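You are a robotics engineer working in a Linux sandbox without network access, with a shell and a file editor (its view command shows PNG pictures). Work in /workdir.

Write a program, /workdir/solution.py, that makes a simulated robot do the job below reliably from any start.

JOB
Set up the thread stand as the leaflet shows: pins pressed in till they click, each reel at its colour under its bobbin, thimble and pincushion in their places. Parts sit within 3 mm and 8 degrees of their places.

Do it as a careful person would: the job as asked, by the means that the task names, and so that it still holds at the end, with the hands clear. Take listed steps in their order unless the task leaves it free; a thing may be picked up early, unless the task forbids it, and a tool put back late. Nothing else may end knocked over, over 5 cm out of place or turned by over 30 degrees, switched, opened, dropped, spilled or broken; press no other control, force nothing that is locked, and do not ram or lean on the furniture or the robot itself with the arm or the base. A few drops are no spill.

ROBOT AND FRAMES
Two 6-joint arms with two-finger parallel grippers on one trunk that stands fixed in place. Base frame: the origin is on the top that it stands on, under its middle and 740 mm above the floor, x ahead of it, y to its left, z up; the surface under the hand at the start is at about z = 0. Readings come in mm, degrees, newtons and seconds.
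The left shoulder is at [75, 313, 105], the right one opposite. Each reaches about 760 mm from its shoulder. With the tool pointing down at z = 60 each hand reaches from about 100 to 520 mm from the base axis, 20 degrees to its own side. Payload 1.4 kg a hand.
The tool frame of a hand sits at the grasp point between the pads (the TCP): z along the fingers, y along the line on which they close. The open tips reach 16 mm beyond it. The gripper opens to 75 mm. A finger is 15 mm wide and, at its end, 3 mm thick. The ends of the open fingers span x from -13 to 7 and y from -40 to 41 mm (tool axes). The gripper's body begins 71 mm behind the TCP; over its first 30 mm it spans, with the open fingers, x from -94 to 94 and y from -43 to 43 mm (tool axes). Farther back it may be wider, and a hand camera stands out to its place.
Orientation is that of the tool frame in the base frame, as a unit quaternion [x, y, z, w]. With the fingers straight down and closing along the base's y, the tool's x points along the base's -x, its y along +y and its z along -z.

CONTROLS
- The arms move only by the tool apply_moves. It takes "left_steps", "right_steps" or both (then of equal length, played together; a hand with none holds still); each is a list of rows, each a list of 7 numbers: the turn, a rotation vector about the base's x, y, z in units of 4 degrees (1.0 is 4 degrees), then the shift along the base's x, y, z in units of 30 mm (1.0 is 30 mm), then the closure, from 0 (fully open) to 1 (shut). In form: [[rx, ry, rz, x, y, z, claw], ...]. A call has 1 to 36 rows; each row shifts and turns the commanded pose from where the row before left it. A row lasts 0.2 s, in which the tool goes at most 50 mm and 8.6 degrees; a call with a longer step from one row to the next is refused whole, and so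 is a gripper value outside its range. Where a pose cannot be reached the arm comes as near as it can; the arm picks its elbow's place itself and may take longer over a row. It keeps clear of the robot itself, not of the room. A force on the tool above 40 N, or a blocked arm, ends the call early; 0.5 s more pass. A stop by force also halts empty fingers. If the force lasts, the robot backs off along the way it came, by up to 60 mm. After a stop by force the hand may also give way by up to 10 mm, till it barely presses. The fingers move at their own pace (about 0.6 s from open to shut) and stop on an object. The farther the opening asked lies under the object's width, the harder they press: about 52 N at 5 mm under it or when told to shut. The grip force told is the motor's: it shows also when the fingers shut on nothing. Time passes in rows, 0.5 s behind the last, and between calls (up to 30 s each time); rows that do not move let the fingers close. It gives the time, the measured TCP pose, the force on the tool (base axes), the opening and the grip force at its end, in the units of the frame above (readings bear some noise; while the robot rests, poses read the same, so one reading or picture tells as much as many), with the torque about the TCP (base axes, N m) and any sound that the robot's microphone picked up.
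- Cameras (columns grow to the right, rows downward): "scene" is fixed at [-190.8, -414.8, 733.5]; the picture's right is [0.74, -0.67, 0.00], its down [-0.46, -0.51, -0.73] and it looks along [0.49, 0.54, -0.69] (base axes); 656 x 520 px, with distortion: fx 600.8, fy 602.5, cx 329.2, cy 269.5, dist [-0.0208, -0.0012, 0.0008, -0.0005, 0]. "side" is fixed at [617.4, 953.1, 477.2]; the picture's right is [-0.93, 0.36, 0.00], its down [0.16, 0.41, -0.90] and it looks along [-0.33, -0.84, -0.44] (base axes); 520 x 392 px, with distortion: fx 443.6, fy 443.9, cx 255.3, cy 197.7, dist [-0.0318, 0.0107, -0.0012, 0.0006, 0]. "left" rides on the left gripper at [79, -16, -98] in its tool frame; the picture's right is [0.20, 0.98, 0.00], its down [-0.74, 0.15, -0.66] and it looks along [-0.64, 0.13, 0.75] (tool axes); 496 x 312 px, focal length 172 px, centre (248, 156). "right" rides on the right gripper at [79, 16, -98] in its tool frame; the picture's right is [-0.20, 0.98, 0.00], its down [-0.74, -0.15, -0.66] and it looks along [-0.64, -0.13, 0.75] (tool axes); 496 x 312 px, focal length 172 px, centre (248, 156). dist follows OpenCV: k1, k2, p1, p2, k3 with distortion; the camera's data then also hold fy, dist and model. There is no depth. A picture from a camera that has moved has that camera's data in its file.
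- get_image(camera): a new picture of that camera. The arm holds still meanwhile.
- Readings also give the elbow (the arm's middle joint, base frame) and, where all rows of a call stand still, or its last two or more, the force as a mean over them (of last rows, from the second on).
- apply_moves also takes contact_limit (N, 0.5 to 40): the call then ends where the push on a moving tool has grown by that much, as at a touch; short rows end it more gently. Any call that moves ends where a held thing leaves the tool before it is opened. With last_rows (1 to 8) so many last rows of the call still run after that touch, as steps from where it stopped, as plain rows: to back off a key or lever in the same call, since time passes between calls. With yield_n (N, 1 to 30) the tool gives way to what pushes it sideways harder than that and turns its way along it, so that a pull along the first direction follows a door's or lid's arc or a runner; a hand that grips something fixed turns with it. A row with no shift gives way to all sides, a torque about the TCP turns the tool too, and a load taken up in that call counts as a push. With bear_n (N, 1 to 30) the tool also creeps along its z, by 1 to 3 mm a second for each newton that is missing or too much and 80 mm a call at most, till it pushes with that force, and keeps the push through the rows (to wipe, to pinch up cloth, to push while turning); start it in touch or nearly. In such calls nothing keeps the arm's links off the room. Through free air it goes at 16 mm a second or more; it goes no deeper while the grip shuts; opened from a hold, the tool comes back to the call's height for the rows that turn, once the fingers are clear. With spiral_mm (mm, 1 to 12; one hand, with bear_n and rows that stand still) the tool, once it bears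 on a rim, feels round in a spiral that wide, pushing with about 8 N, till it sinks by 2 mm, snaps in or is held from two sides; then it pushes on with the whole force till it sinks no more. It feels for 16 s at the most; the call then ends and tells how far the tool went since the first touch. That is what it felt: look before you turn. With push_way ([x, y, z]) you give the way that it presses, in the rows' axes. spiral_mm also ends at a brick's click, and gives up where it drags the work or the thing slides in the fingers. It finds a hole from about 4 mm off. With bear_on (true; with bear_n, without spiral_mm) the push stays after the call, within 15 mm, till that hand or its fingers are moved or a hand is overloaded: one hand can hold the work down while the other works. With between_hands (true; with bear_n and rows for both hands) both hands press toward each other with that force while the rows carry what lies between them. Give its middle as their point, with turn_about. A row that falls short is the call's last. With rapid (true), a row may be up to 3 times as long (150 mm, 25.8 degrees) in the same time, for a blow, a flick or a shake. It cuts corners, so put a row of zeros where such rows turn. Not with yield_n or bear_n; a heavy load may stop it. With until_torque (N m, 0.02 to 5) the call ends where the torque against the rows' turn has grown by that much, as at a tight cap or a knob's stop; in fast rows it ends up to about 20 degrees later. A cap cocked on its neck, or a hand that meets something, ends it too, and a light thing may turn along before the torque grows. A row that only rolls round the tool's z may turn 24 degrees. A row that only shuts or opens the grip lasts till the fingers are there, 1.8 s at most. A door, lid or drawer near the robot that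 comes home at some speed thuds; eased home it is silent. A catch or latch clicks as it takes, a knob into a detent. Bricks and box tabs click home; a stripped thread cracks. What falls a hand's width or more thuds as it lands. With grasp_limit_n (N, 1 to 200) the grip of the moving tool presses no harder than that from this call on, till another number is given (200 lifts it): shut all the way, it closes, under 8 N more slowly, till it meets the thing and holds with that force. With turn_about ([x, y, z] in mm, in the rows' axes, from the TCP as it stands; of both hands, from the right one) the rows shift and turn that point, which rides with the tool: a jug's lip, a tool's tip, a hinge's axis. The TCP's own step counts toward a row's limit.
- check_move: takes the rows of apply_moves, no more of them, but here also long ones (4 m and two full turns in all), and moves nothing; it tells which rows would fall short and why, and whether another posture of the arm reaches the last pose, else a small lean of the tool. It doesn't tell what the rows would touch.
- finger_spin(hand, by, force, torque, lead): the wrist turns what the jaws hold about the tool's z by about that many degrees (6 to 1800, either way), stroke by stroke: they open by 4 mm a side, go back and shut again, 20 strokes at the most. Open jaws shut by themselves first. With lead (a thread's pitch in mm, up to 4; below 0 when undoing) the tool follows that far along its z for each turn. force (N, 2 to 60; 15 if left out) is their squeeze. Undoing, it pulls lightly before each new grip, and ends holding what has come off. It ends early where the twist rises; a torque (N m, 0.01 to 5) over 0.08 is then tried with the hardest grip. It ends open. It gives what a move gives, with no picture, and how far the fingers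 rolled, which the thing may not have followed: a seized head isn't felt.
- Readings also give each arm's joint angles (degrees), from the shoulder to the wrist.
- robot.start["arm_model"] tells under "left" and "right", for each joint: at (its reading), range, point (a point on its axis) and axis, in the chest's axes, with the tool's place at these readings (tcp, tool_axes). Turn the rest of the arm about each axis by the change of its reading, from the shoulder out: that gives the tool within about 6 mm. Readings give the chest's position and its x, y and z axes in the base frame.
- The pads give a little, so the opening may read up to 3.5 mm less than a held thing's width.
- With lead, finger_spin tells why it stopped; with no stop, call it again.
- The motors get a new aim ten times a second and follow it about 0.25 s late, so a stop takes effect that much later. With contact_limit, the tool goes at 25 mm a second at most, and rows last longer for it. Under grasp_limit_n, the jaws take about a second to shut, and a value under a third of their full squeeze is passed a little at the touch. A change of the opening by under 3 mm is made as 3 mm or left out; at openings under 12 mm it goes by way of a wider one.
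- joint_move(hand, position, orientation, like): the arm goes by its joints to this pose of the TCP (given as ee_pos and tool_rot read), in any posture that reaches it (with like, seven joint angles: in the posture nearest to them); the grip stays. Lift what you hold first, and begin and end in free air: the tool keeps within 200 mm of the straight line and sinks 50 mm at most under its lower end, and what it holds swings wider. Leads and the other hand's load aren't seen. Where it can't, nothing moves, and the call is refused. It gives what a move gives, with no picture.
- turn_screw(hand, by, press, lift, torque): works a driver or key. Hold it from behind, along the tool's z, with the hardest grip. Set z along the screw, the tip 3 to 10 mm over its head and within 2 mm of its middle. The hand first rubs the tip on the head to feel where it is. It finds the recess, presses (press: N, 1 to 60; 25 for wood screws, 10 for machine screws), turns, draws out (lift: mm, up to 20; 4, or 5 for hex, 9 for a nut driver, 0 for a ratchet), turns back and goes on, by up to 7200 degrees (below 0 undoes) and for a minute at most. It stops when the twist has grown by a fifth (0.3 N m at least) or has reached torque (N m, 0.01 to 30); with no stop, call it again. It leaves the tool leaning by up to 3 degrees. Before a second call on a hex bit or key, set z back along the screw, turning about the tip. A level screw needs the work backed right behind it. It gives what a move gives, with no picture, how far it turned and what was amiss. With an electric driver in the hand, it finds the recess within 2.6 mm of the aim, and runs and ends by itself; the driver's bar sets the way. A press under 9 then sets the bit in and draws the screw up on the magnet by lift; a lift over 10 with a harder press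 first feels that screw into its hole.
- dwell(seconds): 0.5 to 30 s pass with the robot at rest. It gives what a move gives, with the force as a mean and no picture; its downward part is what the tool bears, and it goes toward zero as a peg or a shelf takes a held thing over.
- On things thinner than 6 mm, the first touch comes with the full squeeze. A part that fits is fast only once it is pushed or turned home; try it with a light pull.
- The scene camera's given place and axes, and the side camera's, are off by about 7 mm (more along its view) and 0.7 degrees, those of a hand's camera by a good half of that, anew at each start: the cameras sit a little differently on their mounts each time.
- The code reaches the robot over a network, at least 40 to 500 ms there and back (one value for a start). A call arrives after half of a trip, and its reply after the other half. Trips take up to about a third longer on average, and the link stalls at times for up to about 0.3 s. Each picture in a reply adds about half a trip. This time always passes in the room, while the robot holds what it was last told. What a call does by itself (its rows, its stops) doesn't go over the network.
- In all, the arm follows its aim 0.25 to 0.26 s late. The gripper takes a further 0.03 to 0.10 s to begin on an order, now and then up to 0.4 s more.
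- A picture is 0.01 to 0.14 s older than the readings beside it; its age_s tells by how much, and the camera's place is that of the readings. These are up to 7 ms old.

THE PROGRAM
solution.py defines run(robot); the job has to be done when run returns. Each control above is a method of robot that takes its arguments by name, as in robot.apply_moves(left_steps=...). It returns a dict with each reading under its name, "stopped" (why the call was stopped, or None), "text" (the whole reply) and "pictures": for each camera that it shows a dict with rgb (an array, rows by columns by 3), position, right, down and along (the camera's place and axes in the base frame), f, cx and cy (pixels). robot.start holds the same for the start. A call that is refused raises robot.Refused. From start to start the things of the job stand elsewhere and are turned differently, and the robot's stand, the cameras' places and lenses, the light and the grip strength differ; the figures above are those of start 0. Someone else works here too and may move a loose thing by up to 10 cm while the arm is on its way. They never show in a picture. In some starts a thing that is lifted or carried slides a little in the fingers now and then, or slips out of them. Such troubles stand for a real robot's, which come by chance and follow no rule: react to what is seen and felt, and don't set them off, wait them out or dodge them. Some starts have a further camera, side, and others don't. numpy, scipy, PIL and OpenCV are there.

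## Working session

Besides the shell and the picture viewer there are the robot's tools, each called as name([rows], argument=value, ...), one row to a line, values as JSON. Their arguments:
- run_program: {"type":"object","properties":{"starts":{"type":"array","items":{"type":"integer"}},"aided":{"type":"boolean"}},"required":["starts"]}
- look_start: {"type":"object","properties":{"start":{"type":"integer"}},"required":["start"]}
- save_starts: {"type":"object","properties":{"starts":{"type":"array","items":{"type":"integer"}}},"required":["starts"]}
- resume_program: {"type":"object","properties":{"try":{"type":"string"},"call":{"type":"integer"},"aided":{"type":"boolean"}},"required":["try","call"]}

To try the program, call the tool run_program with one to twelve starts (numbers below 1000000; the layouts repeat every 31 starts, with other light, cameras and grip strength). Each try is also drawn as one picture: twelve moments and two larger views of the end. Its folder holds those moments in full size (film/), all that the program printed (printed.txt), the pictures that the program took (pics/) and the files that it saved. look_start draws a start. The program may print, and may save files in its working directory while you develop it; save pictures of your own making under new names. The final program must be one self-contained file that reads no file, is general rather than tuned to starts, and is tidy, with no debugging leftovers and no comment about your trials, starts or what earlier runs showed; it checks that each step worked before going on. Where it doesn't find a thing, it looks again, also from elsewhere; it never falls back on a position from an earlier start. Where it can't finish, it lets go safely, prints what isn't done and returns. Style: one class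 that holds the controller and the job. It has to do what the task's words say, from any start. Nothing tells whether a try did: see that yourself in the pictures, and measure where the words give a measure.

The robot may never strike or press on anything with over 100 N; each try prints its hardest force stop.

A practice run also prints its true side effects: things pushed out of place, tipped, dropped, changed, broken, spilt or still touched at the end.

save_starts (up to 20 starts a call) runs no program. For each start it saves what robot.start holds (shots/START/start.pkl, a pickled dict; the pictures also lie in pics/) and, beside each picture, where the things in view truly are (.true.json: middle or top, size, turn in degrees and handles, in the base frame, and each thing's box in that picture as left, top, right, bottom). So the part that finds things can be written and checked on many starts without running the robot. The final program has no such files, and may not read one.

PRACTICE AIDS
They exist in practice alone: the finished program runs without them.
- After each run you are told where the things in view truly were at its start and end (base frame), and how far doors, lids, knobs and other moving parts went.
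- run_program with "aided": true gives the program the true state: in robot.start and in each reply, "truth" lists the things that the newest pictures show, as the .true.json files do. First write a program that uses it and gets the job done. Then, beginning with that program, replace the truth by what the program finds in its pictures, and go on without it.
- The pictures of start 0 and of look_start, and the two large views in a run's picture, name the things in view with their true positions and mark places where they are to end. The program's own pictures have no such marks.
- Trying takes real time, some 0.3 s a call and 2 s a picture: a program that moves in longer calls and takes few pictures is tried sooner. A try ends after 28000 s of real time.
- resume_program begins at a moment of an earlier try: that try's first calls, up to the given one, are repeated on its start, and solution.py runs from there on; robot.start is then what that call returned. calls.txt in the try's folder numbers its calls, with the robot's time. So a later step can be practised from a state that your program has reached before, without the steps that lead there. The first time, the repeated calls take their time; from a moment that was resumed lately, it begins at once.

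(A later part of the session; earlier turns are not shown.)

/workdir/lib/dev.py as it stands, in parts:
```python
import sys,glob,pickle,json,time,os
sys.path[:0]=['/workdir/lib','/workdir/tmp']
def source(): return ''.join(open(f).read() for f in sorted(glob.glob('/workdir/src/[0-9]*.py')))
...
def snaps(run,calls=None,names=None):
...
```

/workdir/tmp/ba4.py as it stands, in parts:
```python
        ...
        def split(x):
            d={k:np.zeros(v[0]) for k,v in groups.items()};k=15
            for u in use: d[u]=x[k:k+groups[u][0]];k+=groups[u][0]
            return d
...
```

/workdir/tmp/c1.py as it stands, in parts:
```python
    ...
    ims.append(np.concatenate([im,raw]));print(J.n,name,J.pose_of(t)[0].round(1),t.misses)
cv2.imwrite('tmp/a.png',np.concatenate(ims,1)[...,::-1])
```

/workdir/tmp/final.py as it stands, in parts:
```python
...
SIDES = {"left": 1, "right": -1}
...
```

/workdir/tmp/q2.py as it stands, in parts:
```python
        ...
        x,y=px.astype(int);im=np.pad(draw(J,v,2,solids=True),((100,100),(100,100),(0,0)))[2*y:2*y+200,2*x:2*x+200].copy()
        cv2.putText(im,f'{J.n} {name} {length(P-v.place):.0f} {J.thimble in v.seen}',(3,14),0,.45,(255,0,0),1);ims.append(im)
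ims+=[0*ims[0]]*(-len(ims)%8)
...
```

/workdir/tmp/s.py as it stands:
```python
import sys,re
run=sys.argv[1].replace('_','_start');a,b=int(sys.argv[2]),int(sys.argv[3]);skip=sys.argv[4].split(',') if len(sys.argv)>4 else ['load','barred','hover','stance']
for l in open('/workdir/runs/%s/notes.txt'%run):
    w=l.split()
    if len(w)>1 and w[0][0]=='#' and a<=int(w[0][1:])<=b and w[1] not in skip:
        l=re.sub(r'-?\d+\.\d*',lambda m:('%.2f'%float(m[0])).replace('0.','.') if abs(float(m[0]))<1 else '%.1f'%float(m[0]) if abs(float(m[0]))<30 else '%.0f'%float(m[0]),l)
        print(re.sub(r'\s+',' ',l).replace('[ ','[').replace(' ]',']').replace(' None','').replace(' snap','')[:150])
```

```bash
cd /workdir; python tmp/d1.py 043 170; cat runs/043_*/printed.txt | grep -c Traceback
```

```text
== 043_start277
#381 yellow reel:  #406P(z15,0.0) SEAT
#789 the thimble:  #815P(z35,0.0) MISS #918P(z0,1.0) the_camera_does_not_see_past_it' down #1028P(z0,1.0) the_camera_does_not_see_past_it' down #1131P(z0,1.0) the_camera_does_not_see_past_it' down #1269P(z0,1.0) SEAT
== 043_start278
#90 pin 1:  it_left_the_fingers')_stopped_in #113P(z7,-0.1) down #146P(z7,-0.1) SEAT
#189 pin 2:  #207P(z8,1.0) SEAT
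#373 pin 6:  #392P(z20,1.0) SEAT
#549 purple reel:  #568P(z0,1.0) SEAT
#629 red bobbin:  #654P(z0,1.0) SEAT
#790 purple bobbin:  #817P(z0,1.0) it_went_down_beside_its_seat')_N down #896P(z0,1.0) it_went_down_beside_its_seat')_N down #975P(z0,1.0) SEAT
#1034 pink bobbin:  #1053P(z24,1.0) SEAT
#1094 the thimble:  #1113P(z10,0.0) down #1141P(z10,0.0) SEAT
== 043_start279
#98 pin 1:  #117P(z4,-0.2) the_fingers_do_not_get_to_it')_N #130P(z4,-0.2) the_fingers_do_not_get_to_it')_N #151P(z4,-0.2) the_fingers_do_not_get_to_it')_N #249P(z7,-0.1)
#360 pin 3:  #383P(z27,-0.1) down #417P(z7,-0.1) SEAT
#467 pin 4:  #487P(z7,-0.1) down #519P(z7,-0.1) SEAT
#578 pin 5:  #601P(z7,-0.1) it_has_slid_in_the_fingers')_Non down #824P(z7,-0.1) SEAT
#1053 green reel:  #1072P(z0,1.0) SEAT
#1314 blue bobbin:  #1340P(z0,1.0) SEAT
#1387 purple bobbin:  #1405P(z0,1.0) SEAT
#1470 the thimble:  #1489P(z0,1.0) MISS #1511P(z8,0.6) down #1541P(z10,0.0) down #1574P(z10,0.0) it_went_down_beside_its_seat')_N down #1641P(z0,1.0) SEAT
#1682 the pincushion:  #1700P(z0,1.0) SEAT
== 043_start280
#327 pin 5:  #350P(z0,1.0) SEAT
#524 green reel:  #542P(z0,1.0) SEAT
#631 pink reel:  #649P(z0,1.0) SEAT
#751 green bobbin:  #773P(z0,1.0) SEAT
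#848 purple bobbin:  #867P(z24,1.0) MISS #891P(z24,1.0) SEAT
#1034 the thimble:  #1053P(z9,0.3) down #1080P(z10,0.0) down #1109P(z10,0.0) SEAT
== 043_start281
#130 pin 2:  #150P(z7,-0.1) SEAT
#239 pin 4:  SEAT
#525 purple reel:  #543P(z62,0.3) it_went_down_beside_its_seat')_N down #589P(z15,0.0) SEAT
#890 the thimble:  #909P(z10,0.0) down #933P(z10,0.0) down #960P(z10,0.0) down #986P(z10,0.0) the_camera_does_not_see_past_it' down #1093P(z10,0.0) MOVED #1104P(z10,0.0) MISS NW #1158P(z9,0.2) NOGO down #1263P(z0,1.0) NOGO down #1
== 043_start282
#105 pin 1:  #132P(z7,-0.1) SEAT
#232 pin 3:  #255P(z7,-0.1) down #298P(z7,-0.1) the_right_arm_finds_no_clear_way the_right_arm_finds_no_clear_way the_right_arm_fell_short')_None_ down
#392 pin 5:  #418P(z20,1.0) SEAT
#1546 purple reel:  #1566P(z15,0.0) SEAT
#1741 purple bobbin:  #1766P(z0,1.0) SEAT
== 043_start283
#138 pin 2:  #161P(z37,-0.4) down #201P(z7,-0.1) NW #222P(z7,-0.1) SEAT
#706 yellow bobbin:  #725P(z0,1.0) SEAT
#840 purple bobbin:  #865P(z0,1.0) SEAT
#910 pink bobbin:  #935P(z0,1.0) SEAT
#1007 the pincushion:  #1023P(z0,1.0) SEAT
== 043_start285
#671 pink bobbin:  #690P(z0,1.0) SEAT
#768 the thimble:  #854P(z34,0.0) MISS #878P(z75,0.0) NW #884P(z75,0.0) NW NOHAND NOHAND #1005P(z34,0.0) MISS NOHAND NOHAND NOHAND NOHAND NOHAND NOHAND NOHAND
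0
```

```bash
cd /workdir && grep -n "red bobbin" runs/043_start280/notes.txt | grep -v track | cut -c1-150 | head -20; grep TROUBLE runs/043_start280/notes.txt | cut -c1-80 | tail -22 | xargs -d'\n' | cut -c1-1200
```

```text
243:#679 plan red bobbin 0.00 right [ 0.12  0.12 -0.98] [0. 0. 1.] 37 [ 222.25 -119.05    0.  ] [0. 0. 1.]
259:#704 placed red bobbin 0
260:#704 confirm red bobbin [1.23 0.57 0.  ] 0.96
527:#1253 confirm red bobbin [0. 0. 0.] 5.00
528:#1256 confirm red bobbin [-0.14  0.21  0.  ] 5.00
529:#1259 confirm red bobbin [-0.18  0.23  0.  ] 5.00
530:#1262 confirm red bobbin [-0.19  0.31  0.  ] 5.00
531:#1268 confirm red bobbin [-0.12  0.21  0.  ] 5.00
532:#1271 confirm red bobbin [-0.16  0.26  0.  ] 5.00
533:#1275 confirm red bobbin [-0.15  0.1   0.  ] 5.00
#633 TROUBLE RuntimeError('dropped') None snap #753 TROUBLE RuntimeError('dropped') None snap #850 TROUBLE RuntimeError('dropped') None snap #874 TROUBLE RuntimeError('the fingers missed it') None snap #936 TROUBLE RuntimeError('it is not where it was seen') None snapthud #1036 TROUBLE RuntimeError('dropped') None snapthud #1296 TROUBLE RuntimeError('no hand can take it') None snapthud #1302 TROUBLE RuntimeError('no hand can take it') None snapthud #1308 TROUBLE RuntimeError('no hand can take it') None snapthud #1314 TROUBLE RuntimeError('no hand can take it') None snapthud #1320 TROUBLE RuntimeError('no hand can take it') None snapthud #1326 TROUBLE RuntimeError('no hand can take it') None snapthud #1332 TROUBLE RuntimeError('no hand can take it') None snapthud #1338 TROUBLE RuntimeError('no hand can take it') None snapthud #1344 TROUBLE RuntimeError('no hand can take it') None snapthud #1350 TROUBLE RuntimeError('no hand can take it') None snapthud #1356 TROUBLE RuntimeError('no hand can take it') None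 snapthud #1362 TROUBLE RuntimeError('no hand can take it') None snapthud #1368 TROUBLE RuntimeError('no hand can take it') None snapthud #1374 TROUBLE RuntimeError('no hand can tak
```

View /workdir/runs/043_start280/film.png

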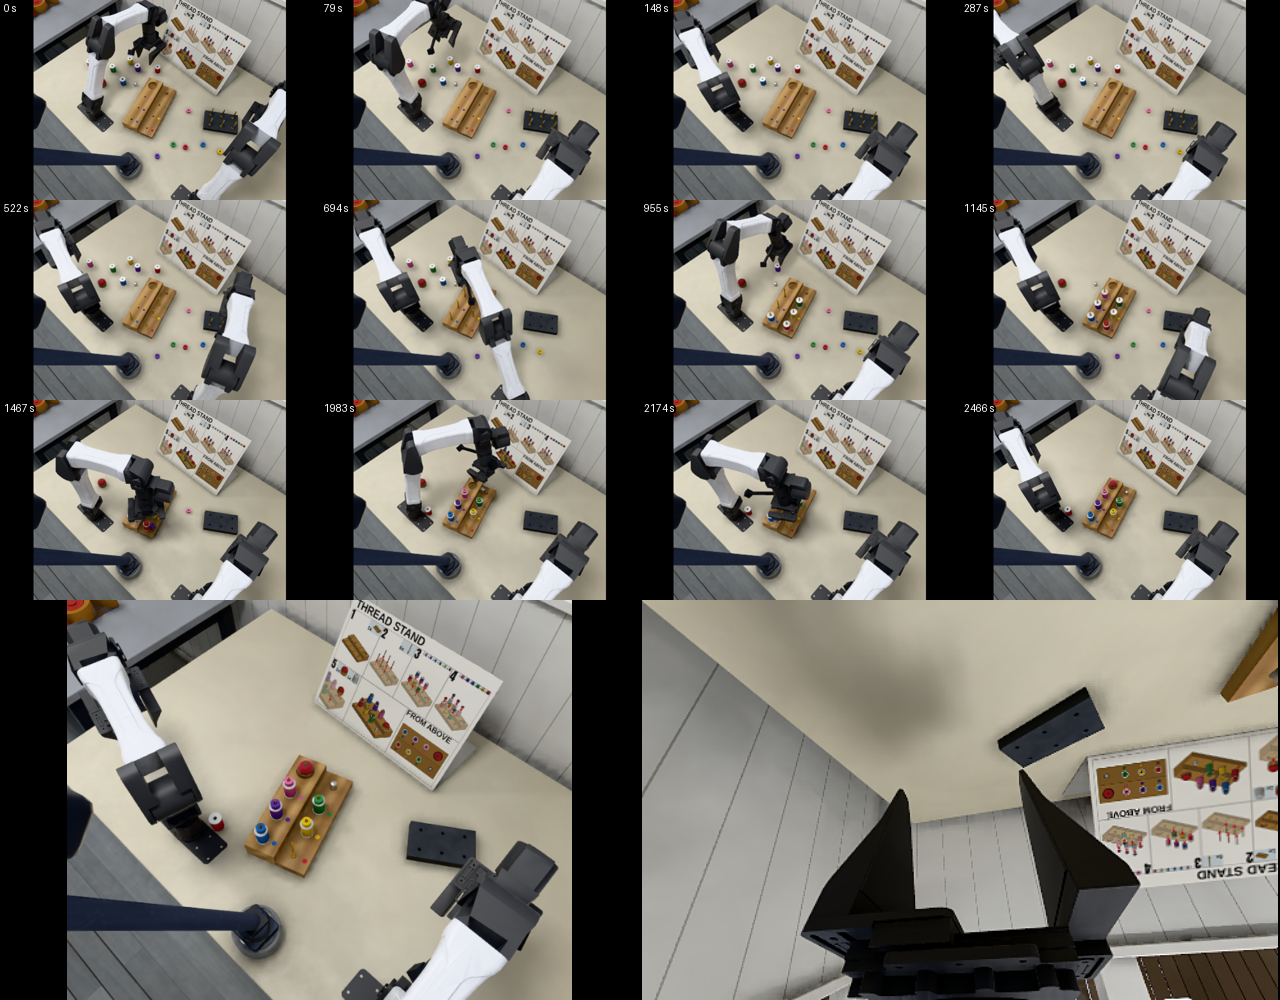

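```bash
cd /workdir && python tmp/s.py 043_280 846 940 barred,ways | grep -v " track " | head -48; grep get_image runs/043_start280/calls.txt | awk '$1>864 && $1<937 {print $1}' | xargs
```

```text
#846 load [-.16 .27 -.67 -.25 -.26 .04] .74 
#846 stance .00 [-.70 .70 -.17] [.12 -.12 -.99] 
#848 DROP purple bobbin [195 48 112] [-.01 .01 1.0] 
#850 TROUBLE RuntimeError('dropped') 
#867 plan purple bobbin 9.7 left [.43 -.25 -.87] [.00 .00 1.0] 37 [194 49 24.0] [.00 .00 1.0] 
#871 take 15.5 0 [.23 .28 2.4] 
#873 take 0 0 [.34 -.62 -.31] 
#874 shut 24.1 
#874 TROUBLE RuntimeError('the fingers missed it') 
#891 plan purple bobbin 9.7 left [.37 -.21 -.91] [.00 .00 1.0] 37 [194 49 24.0] [.00 .00 1.0] 
#895 take 15.5 0 [-.53 -.63 .94] 
#897 take 0 0 [.02 .08 .08] 
#898 shut 21.4 
#900 load [.02 -.01 .01 .00 .01 .00] .00 
#900 stance .00 [-.64 .64 -.42] [.30 -.30 -.91] 
#903 load [.04 .07 .01 -.01 .01 -.00] .00 
#909 load [.06 -.03 .04 .01 .02 .00] .00 
#909 hover [.00 .00 .00] [-.27 .69 24.2] [.42 -.56 57] 0 
#910 dab [.65 .85 16.4] [.50, -.60, 1.4] 
#911 down [.82 .59 2.3] [.40, -1.0, .30] 
#912 load [.03 -.00 .02 .00 .01 -.00] .00 
#912 centre [1.0 .75 2.3] 
#915 load .00 .00 
#915 centre [.60 .28 2.3] 
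#915 seated [.60 .28 2.3] [-.63 .65 -.42] 17.0 
#918 placed purple bobbin 1 
#918 confirm purple bobbin [-.13 -.08 .00] 5.0 
#921 confirm purple bobbin [-15.6 11.5 .00] .89 
#924 confirm purple bobbin [-15.5 -7.3 .00] .82 
#931 plan purple bobbin .28 right [.24 .24 -.94] [.00 .00 1.0] 37 [196 144 92] [.00 .00 1.0] 
#936 take 15.5 2 [-.09 .83 2.0] 
#936 TROUBLE RuntimeError('it is not where it was seen')thud 
868 871 873 879 882 885 886 887 892 895 897 900 903 909 912 915 918 921 924 932 936
```

```bash
cd /workdir && python - <<'E'
import glob,cv2,numpy as np,os
fs=sorted(glob.glob('runs/043_start280/pics/*.png'));print(len(fs),[os.path.basename(f) for f in fs[150:153]])
gi=[int(l.split()[0]) for l in open('runs/043_start280/calls.txt') if 'get_image' in l];print(len(gi))
E
cat > tmp/c2.py <<'E'
import sys;sys.path[:0]=['/workdir/lib']
from dev import *
ims=[]
for J,name,pic in snaps(sys.argv[1],list(map(int,sys.argv[2].split(',')))):
    im=cv2.resize(pic['rgb'][60:300,110:390] if name in SIDES else pic['rgb'],(490,420),interpolation=cv2.INTER_CUBIC)
    cv2.putText(im,f'{J.n} {name}',(5,18),0,.6,(255,255,0),2);ims.append(im)
ims+=[0*ims[0]]*(-len(ims)%4)
cv2.imwrite('tmp/a.png',np.concatenate([np.concatenate(ims[k:k+4],1) for k in range(0,len(ims),4)])[...,::-1])
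E
python tmp/c2.py 043_280 871,873,895,897,900,909,918,924
```

```text
385 ['1404_left.png', '1407_left.png', '1410_left.png']
381
```

View /workdir/tmp/a.png

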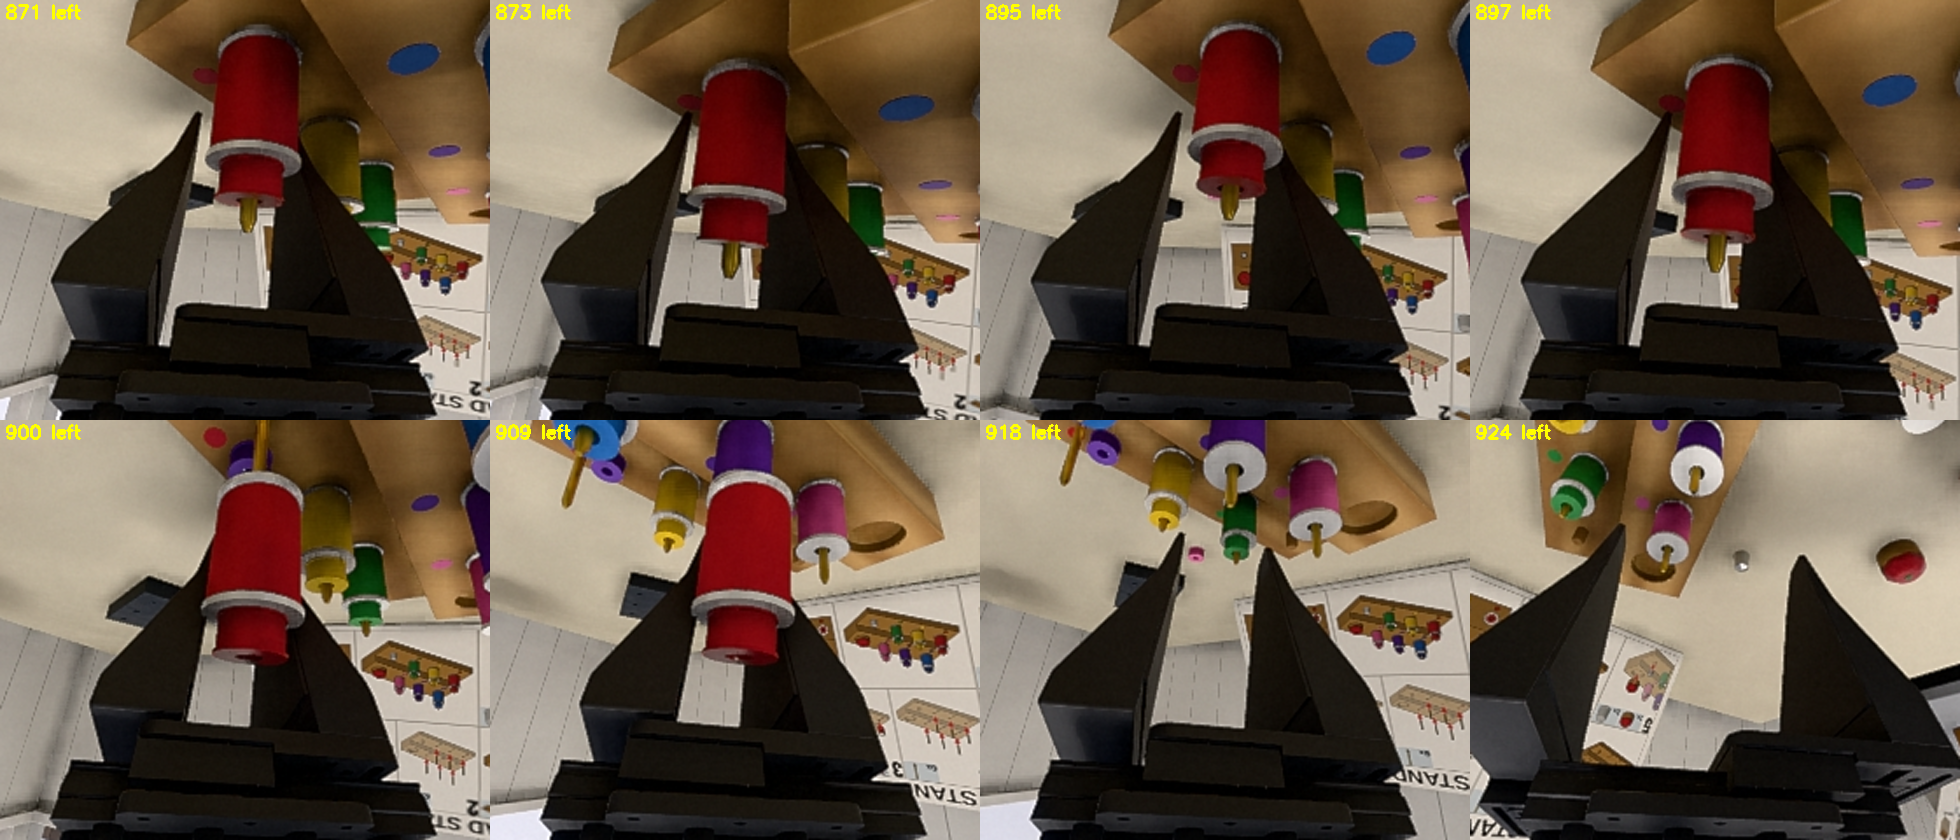

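```bash
cd /workdir && python - <<'E'
import glob,re,collections,numpy as np
c=collections.defaultdict(list)
for f in sorted(glob.glob('/workdir/runs/04[0-3]_*/notes.txt')+glob.glob('/workdir/runs/03[346]_*/notes.txt')):
    kind=None;st=0
    for l in open(f):
        w=l.split()
        if len(w)<3: continue
        if w[1]=='plan': kind=w[2] if w[2]=='pin' else w[3];st=0;up=float(re.findall(r'\[(.*?)\]',l)[-1].split()[2])>.9
        if w[1]=='shut': st=1
        if w[1]=='TROUBLE': st=0
        if w[1]=='load' and st==1: st=0;c[kind,up].append((float(w[-1]),f.split('/')[-2].replace('start','')+w[0]))
for k,v in sorted(c.items()): v.sort();print(k,len(v),'med %.2f'%v[len(v)//2][0],' '.join('%.2f:%s'%x for x in v[:5] if x[0]<.45))
E
python tmp/s.py 043_282 296 392 barred,ways,load,hover,stance,track,take | cut -c1-110 | head -32
```

```text
('bobbin', False) 8 med 0.91 
('bobbin', True) 349 med 0.86 0.00:043_280#900
('pin', False) 54 med 0.83 0.41:033_14#1853
('pin', True) 342 med 0.73 0.34:040_188#192 0.39:040_188#118 0.40:033_11#592
('pincushion', True) 71 med 0.73 0.30:033_18#1582
('reel', False) 12 med 0.86 
('reel', True) 339 med 0.91 
('thimble', False) 18 med 0.61 0.39:036_180#1114 0.41:043_280#1123 0.44:043_279#1525
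('thimble', True) 64 med 0.74 0.41:040_211#807
#298 plan pin 3 18.6 right [-.17 .62 -.77] [.00 .00 1.0] 21 [132 53 7.0] [.27 -.96 -.05] 
#309 shut 3.8 
#312 TROUBLE RuntimeError('the right arm finds no clear way') 
#313 TROUBLE RuntimeError('the right arm finds no clear way') 
#318 TROUBLE RuntimeError('the right arm fell short') 
#319 MORE RuntimeError('the left arm fell short') 
#334 placed pin 3 0 
#342 plan pin 4 .09 left [.18 -.18 -.97] [.00 .00 1.0] 21 [390 -45 8.0] [.00 .00 1.0] 
#355 shut 4.2 
#367 dab [.37 -.69 9.8] [-.80, -.10, 2.7] 
#368 press 10 [-.19 -.07 5.0] [.30, -1.3, 7.2] 
#369 press 16 [-.74 .20 -.97] [.60, -1.5, 14.3] 
#370 seated [.50 -.70 -.05] [-.84 .48 -.25] 252 
#373 placed pin 4 0 
#377 plan pin 5 .41 left [.30 -.30 -.91] [.00 .00 1.0] 21 [403 -93 8.0] [.00 .00 1.0] 
#388 shut 4.2 
#392 DROP pin 5 [416 -72 62] [.01 -.00 1.0] 
```

```bash
cd /workdir && python tmp/s.py 043_282 309 334 ways,load,hover,track,take | cut -c1-125 | head -14; python tmp/s.py 043_282 530 1400 barred,ways,load,hover,stance,track,take,dab | grep -v "press 1[06]\|press 22" | sed 's/TROUBLE RuntimeError//' | cut -c1-100 | head -42
```

```text
#309 shut 3.8 
#311 stance 12.8 [.63 .08 .77] [.77 .10 -.64] 
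#312 barred right 26 (row 24: the arm would meet the other arm; short by 23.0 mm and 4.0 degrees; no 
#312 TROUBLE RuntimeError('the right arm finds no clear way') 
#312 stance 20.8 [.63 .08 .77] [.77 .10 -.64] 
#313 barred right 26 (row 24: the arm would meet the other arm; short by 23.0 mm and 4.0 degrees; no 
#313 TROUBLE RuntimeError('the right arm finds no clear way') 
#313 stance 28.8 [.63 .08 .77] [.77 .10 -.64] 
#318 TROUBLE RuntimeError('the right arm fell short') 
#319 MORE RuntimeError('the left arm fell short') 
#320 stance inf [-.60 .01 .80] [-.80 -.03 -.60] 
#320 stance .01 [-.20 -.73 -.65] [.17 .63 -.76] 
#320 stance .36 [-.66 -.38 -.65] [.56 .33 -.76] 
#320 stance 1.0 [.38 -.66 -.65] [-.33 .56 -.76] 
#582 ('it has slid in the fingers') 
#598 placed pin 3 0 
#601 plan pin 3 16.9 left [.77 -.01 -.64] [.00 .00 1.0] 21 [356 370 7.0] [-1.0 .02 -.05] 
#611 shut 3.8 
#656 press 28 [-5.1 -2.4 -3.9] [.40, .80, 29.8] 
#657 ('it does not click') 
#745 press 28 [-6.0 2.6 -6.9] [.60, .60, 28.0] 
#746 ('it does not click') 
#761 placed pin 3 0 
#769 plan pin 3 9.3 right [.65 -.27 -.71] [.00 .00 1.0] 21 [257 24.4 7.0] [-.92 .38 -.05] 
#798 shut 3.8 
#995 press 28 [-1.8 -1.3 -.75] [-.40, -.60, 2.2] 
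#996 ('it does not click') 
#1054 press 28 [-3.3 1.4 .09] [-.80, -.60, .40] 
#1055 ('it does not click') 
#1072 placed pin 3 0 
#1080 plan pin 3 22.1 left [.68 .20 -.71] [.00 .00 1.0] 21 [257 -24.5 7.0] [-.96 -.29 -.05] 
#1088 shut 3.8 
#1201 press 28 [-5.9 6.1 -9.3] [.60, -1.4, 27.9] 
#1202 ('it has slid in the fingers') 
#1217 placed pin 3 0 
#1220 plan pin 3 28.9 left [.18 -.74 -.64] [.00 .00 1.0] 21 [131 -34 7.0] [-.24 .97 -.05] 
#1225 ('the left arm was stopped') stopped in row 8 (left hand): the force on the tool passed its li
#1234 plan pin 3 35 right [.02 -.08 -1.0] [.00 .00 1.0] 21 [131 -34 7.0] [-.24 .97 -.05] 
#1241 shut 4.2 
#1256 placed pin 3 0 
#1262 plan pin 3 21.0 left [.30 -.71 -.64] [.00 .00 1.0] 21 [255 -23.6 7.0] [-.39 .92 -.05] 
#1269 shut 3.8 
#1314 press 28 [-4.7 -1.3 -6.0] [.40, -.30, 29.0] 
#1315 ('it does not click') 
#1332 press 28 [-6.1 -2.5 -6.5] [-.40, .10, 30] 
#1333 ('it does not click') 
#1348 placed pin 3 0 
#1355 plan pin 3 25.1 right [.57 -.31 -.77] [.00 .00 1.0] 21 [307 -.88 7.0] [-.88 .48 -.05] 
#1371 shut 3.8 
```

```bash
cd /workdir && ls && wc -l src/*.py && grep -n "    def " src/5_job.py src/6_work.py src/4_motion.py
```

```text
fin.py
lib
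mk.py
pics
runs
shots
solution.py
src
src_bak1
src_bak10
src_bak11
src_bak2
src_bak3
src_bak4
src_bak5
src_bak6
src_bak7
src_bak8
src_bak9
start0
tmp
   342 src/0_head.py
   219 src/1_filter.py
   320 src/2_room.py
   575 src/3_vision.py
   173 src/4_motion.py
   440 src/5_job.py
   167 src/6_work.py
    47 src/dev.py
  2283 total
src/5_job.py:4:    def park(self, hand, work=(0, 0)):
src/5_job.py:16:    def fixed_views(self):
src/5_job.py:19:    def withdraw(self, hand):
src/5_job.py:27:    def survey(self, first_views):
src/5_job.py:43:    def look_around(self, sought=None):
src/5_job.py:57:    def look_for(self, thing):
src/5_job.py:61:    def views_of(self, place):
src/5_job.py:70:    def look_from(self, hand, bearing, out, yaw, tilt):
src/5_job.py:86:    def find_again(self, frame):
src/5_job.py:98:    def see_load(self, view, thing):
src/5_job.py:118:    def above(self, plan, rise):
src/5_job.py:122:    def approach(self, plan, slack):
src/5_job.py:141:    def descend(self, plan):
src/5_job.py:169:    def drag(self, plan):
src/5_job.py:190:    def take(self, plan):
src/5_job.py:214:    def offset(self, thing, seat):
src/5_job.py:218:    def stance_at(self, thing, seat):
src/5_job.py:225:    def carry(self, thing, seat, tool):
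src/5_job.py:234:    def check_stand(self, thing):
src/5_job.py:247:    def move_foot(self, thing, seat, offset, tool, touching=False):
src/5_job.py:256:    def press_home(self, thing, seat):
src/5_job.py:274:    def enter(self, thing, seat, tool):
src/5_job.py:281:        def finds(places):
src/5_job.py:313:    def centre(self, thing, seat):
src/5_job.py:323:    def put(self, thing, seat, tool):
src/5_job.py:342:    def leave_seated(thing, seat):
src/5_job.py:346:    def suppose(self, seat):
src/5_job.py:350:    def confirm(self, seats):
src/5_job.py:372:    def on_seat(self, thing, seat):
src/5_job.py:375:    def lose(self, thing):
src/5_job.py:380:    def spot_at(self, thing, spot, upright):
src/5_job.py:387:    def set_aside(self, thing, goal):
src/5_job.py:407:    def set_down(self, thing, seat=None, tool=None):
src/5_job.py:425:    def leave_loose(self, thing, foot, axis, spread):
src/5_job.py:432:    def let_go(self, thing, rise):
src/6_work.py:4:    def seat_at(self, choices, surface, base=None):
src/6_work.py:13:    def filled(seat):
src/6_work.py:16:    def attempt(self, step, *arguments):
src/6_work.py:28:    def recover(self, hand):
src/6_work.py:51:    def find(self, thing):
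src/6_work.py:64:    def look_closely(self, thing):
src/6_work.py:68:    def fetch(self, choices, seat):
src/6_work.py:99:    def first_allowed(self, plans):
src/6_work.py:104:    def advance(self, seat):
src/6_work.py:115:    def held(self):
src/6_work.py:118:    def fill(self, seat):
src/6_work.py:129:    def assemble(self):
src/6_work.py:148:    def work(self):
src/6_work.py:162:    def note(self, *words):
src/4_motion.py:3:    def commands_for(self, hand, path, push):
src/4_motion.py:17:    def rows_for(self, hand, commands):
src/4_motion.py:22:    def drive(self, hand, path, touching=False, push=0.0):
src/4_motion.py:42:    def barred_row(self, hand, commands, answer):
src/4_motion.py:51:    def reached(self, ends):
src/4_motion.py:57:    def has(self, hand, thing):
src/4_motion.py:60:    def get_in_step(self, hand):
src/4_motion.py:71:    def path_to(self, hand, goal, beyond=()):
src/4_motion.py:100:    def check(self, hand, commands):
src/4_motion.py:106:    def back_off(self, hand):
src/4_motion.py:118:    def travel(self, hand, goal, beyond=()):
src/4_motion.py:124:    def glide(self, hand, place, tool, pace=5.0, touching=False):
src/4_motion.py:133:    def trim(self, hand, point, place, tool, tolerance):
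src/4_motion.py:156:    def set_gap(self, hand, gap, squeeze=200):
src/4_motion.py:162:    def look(self, name, sought=None):
```

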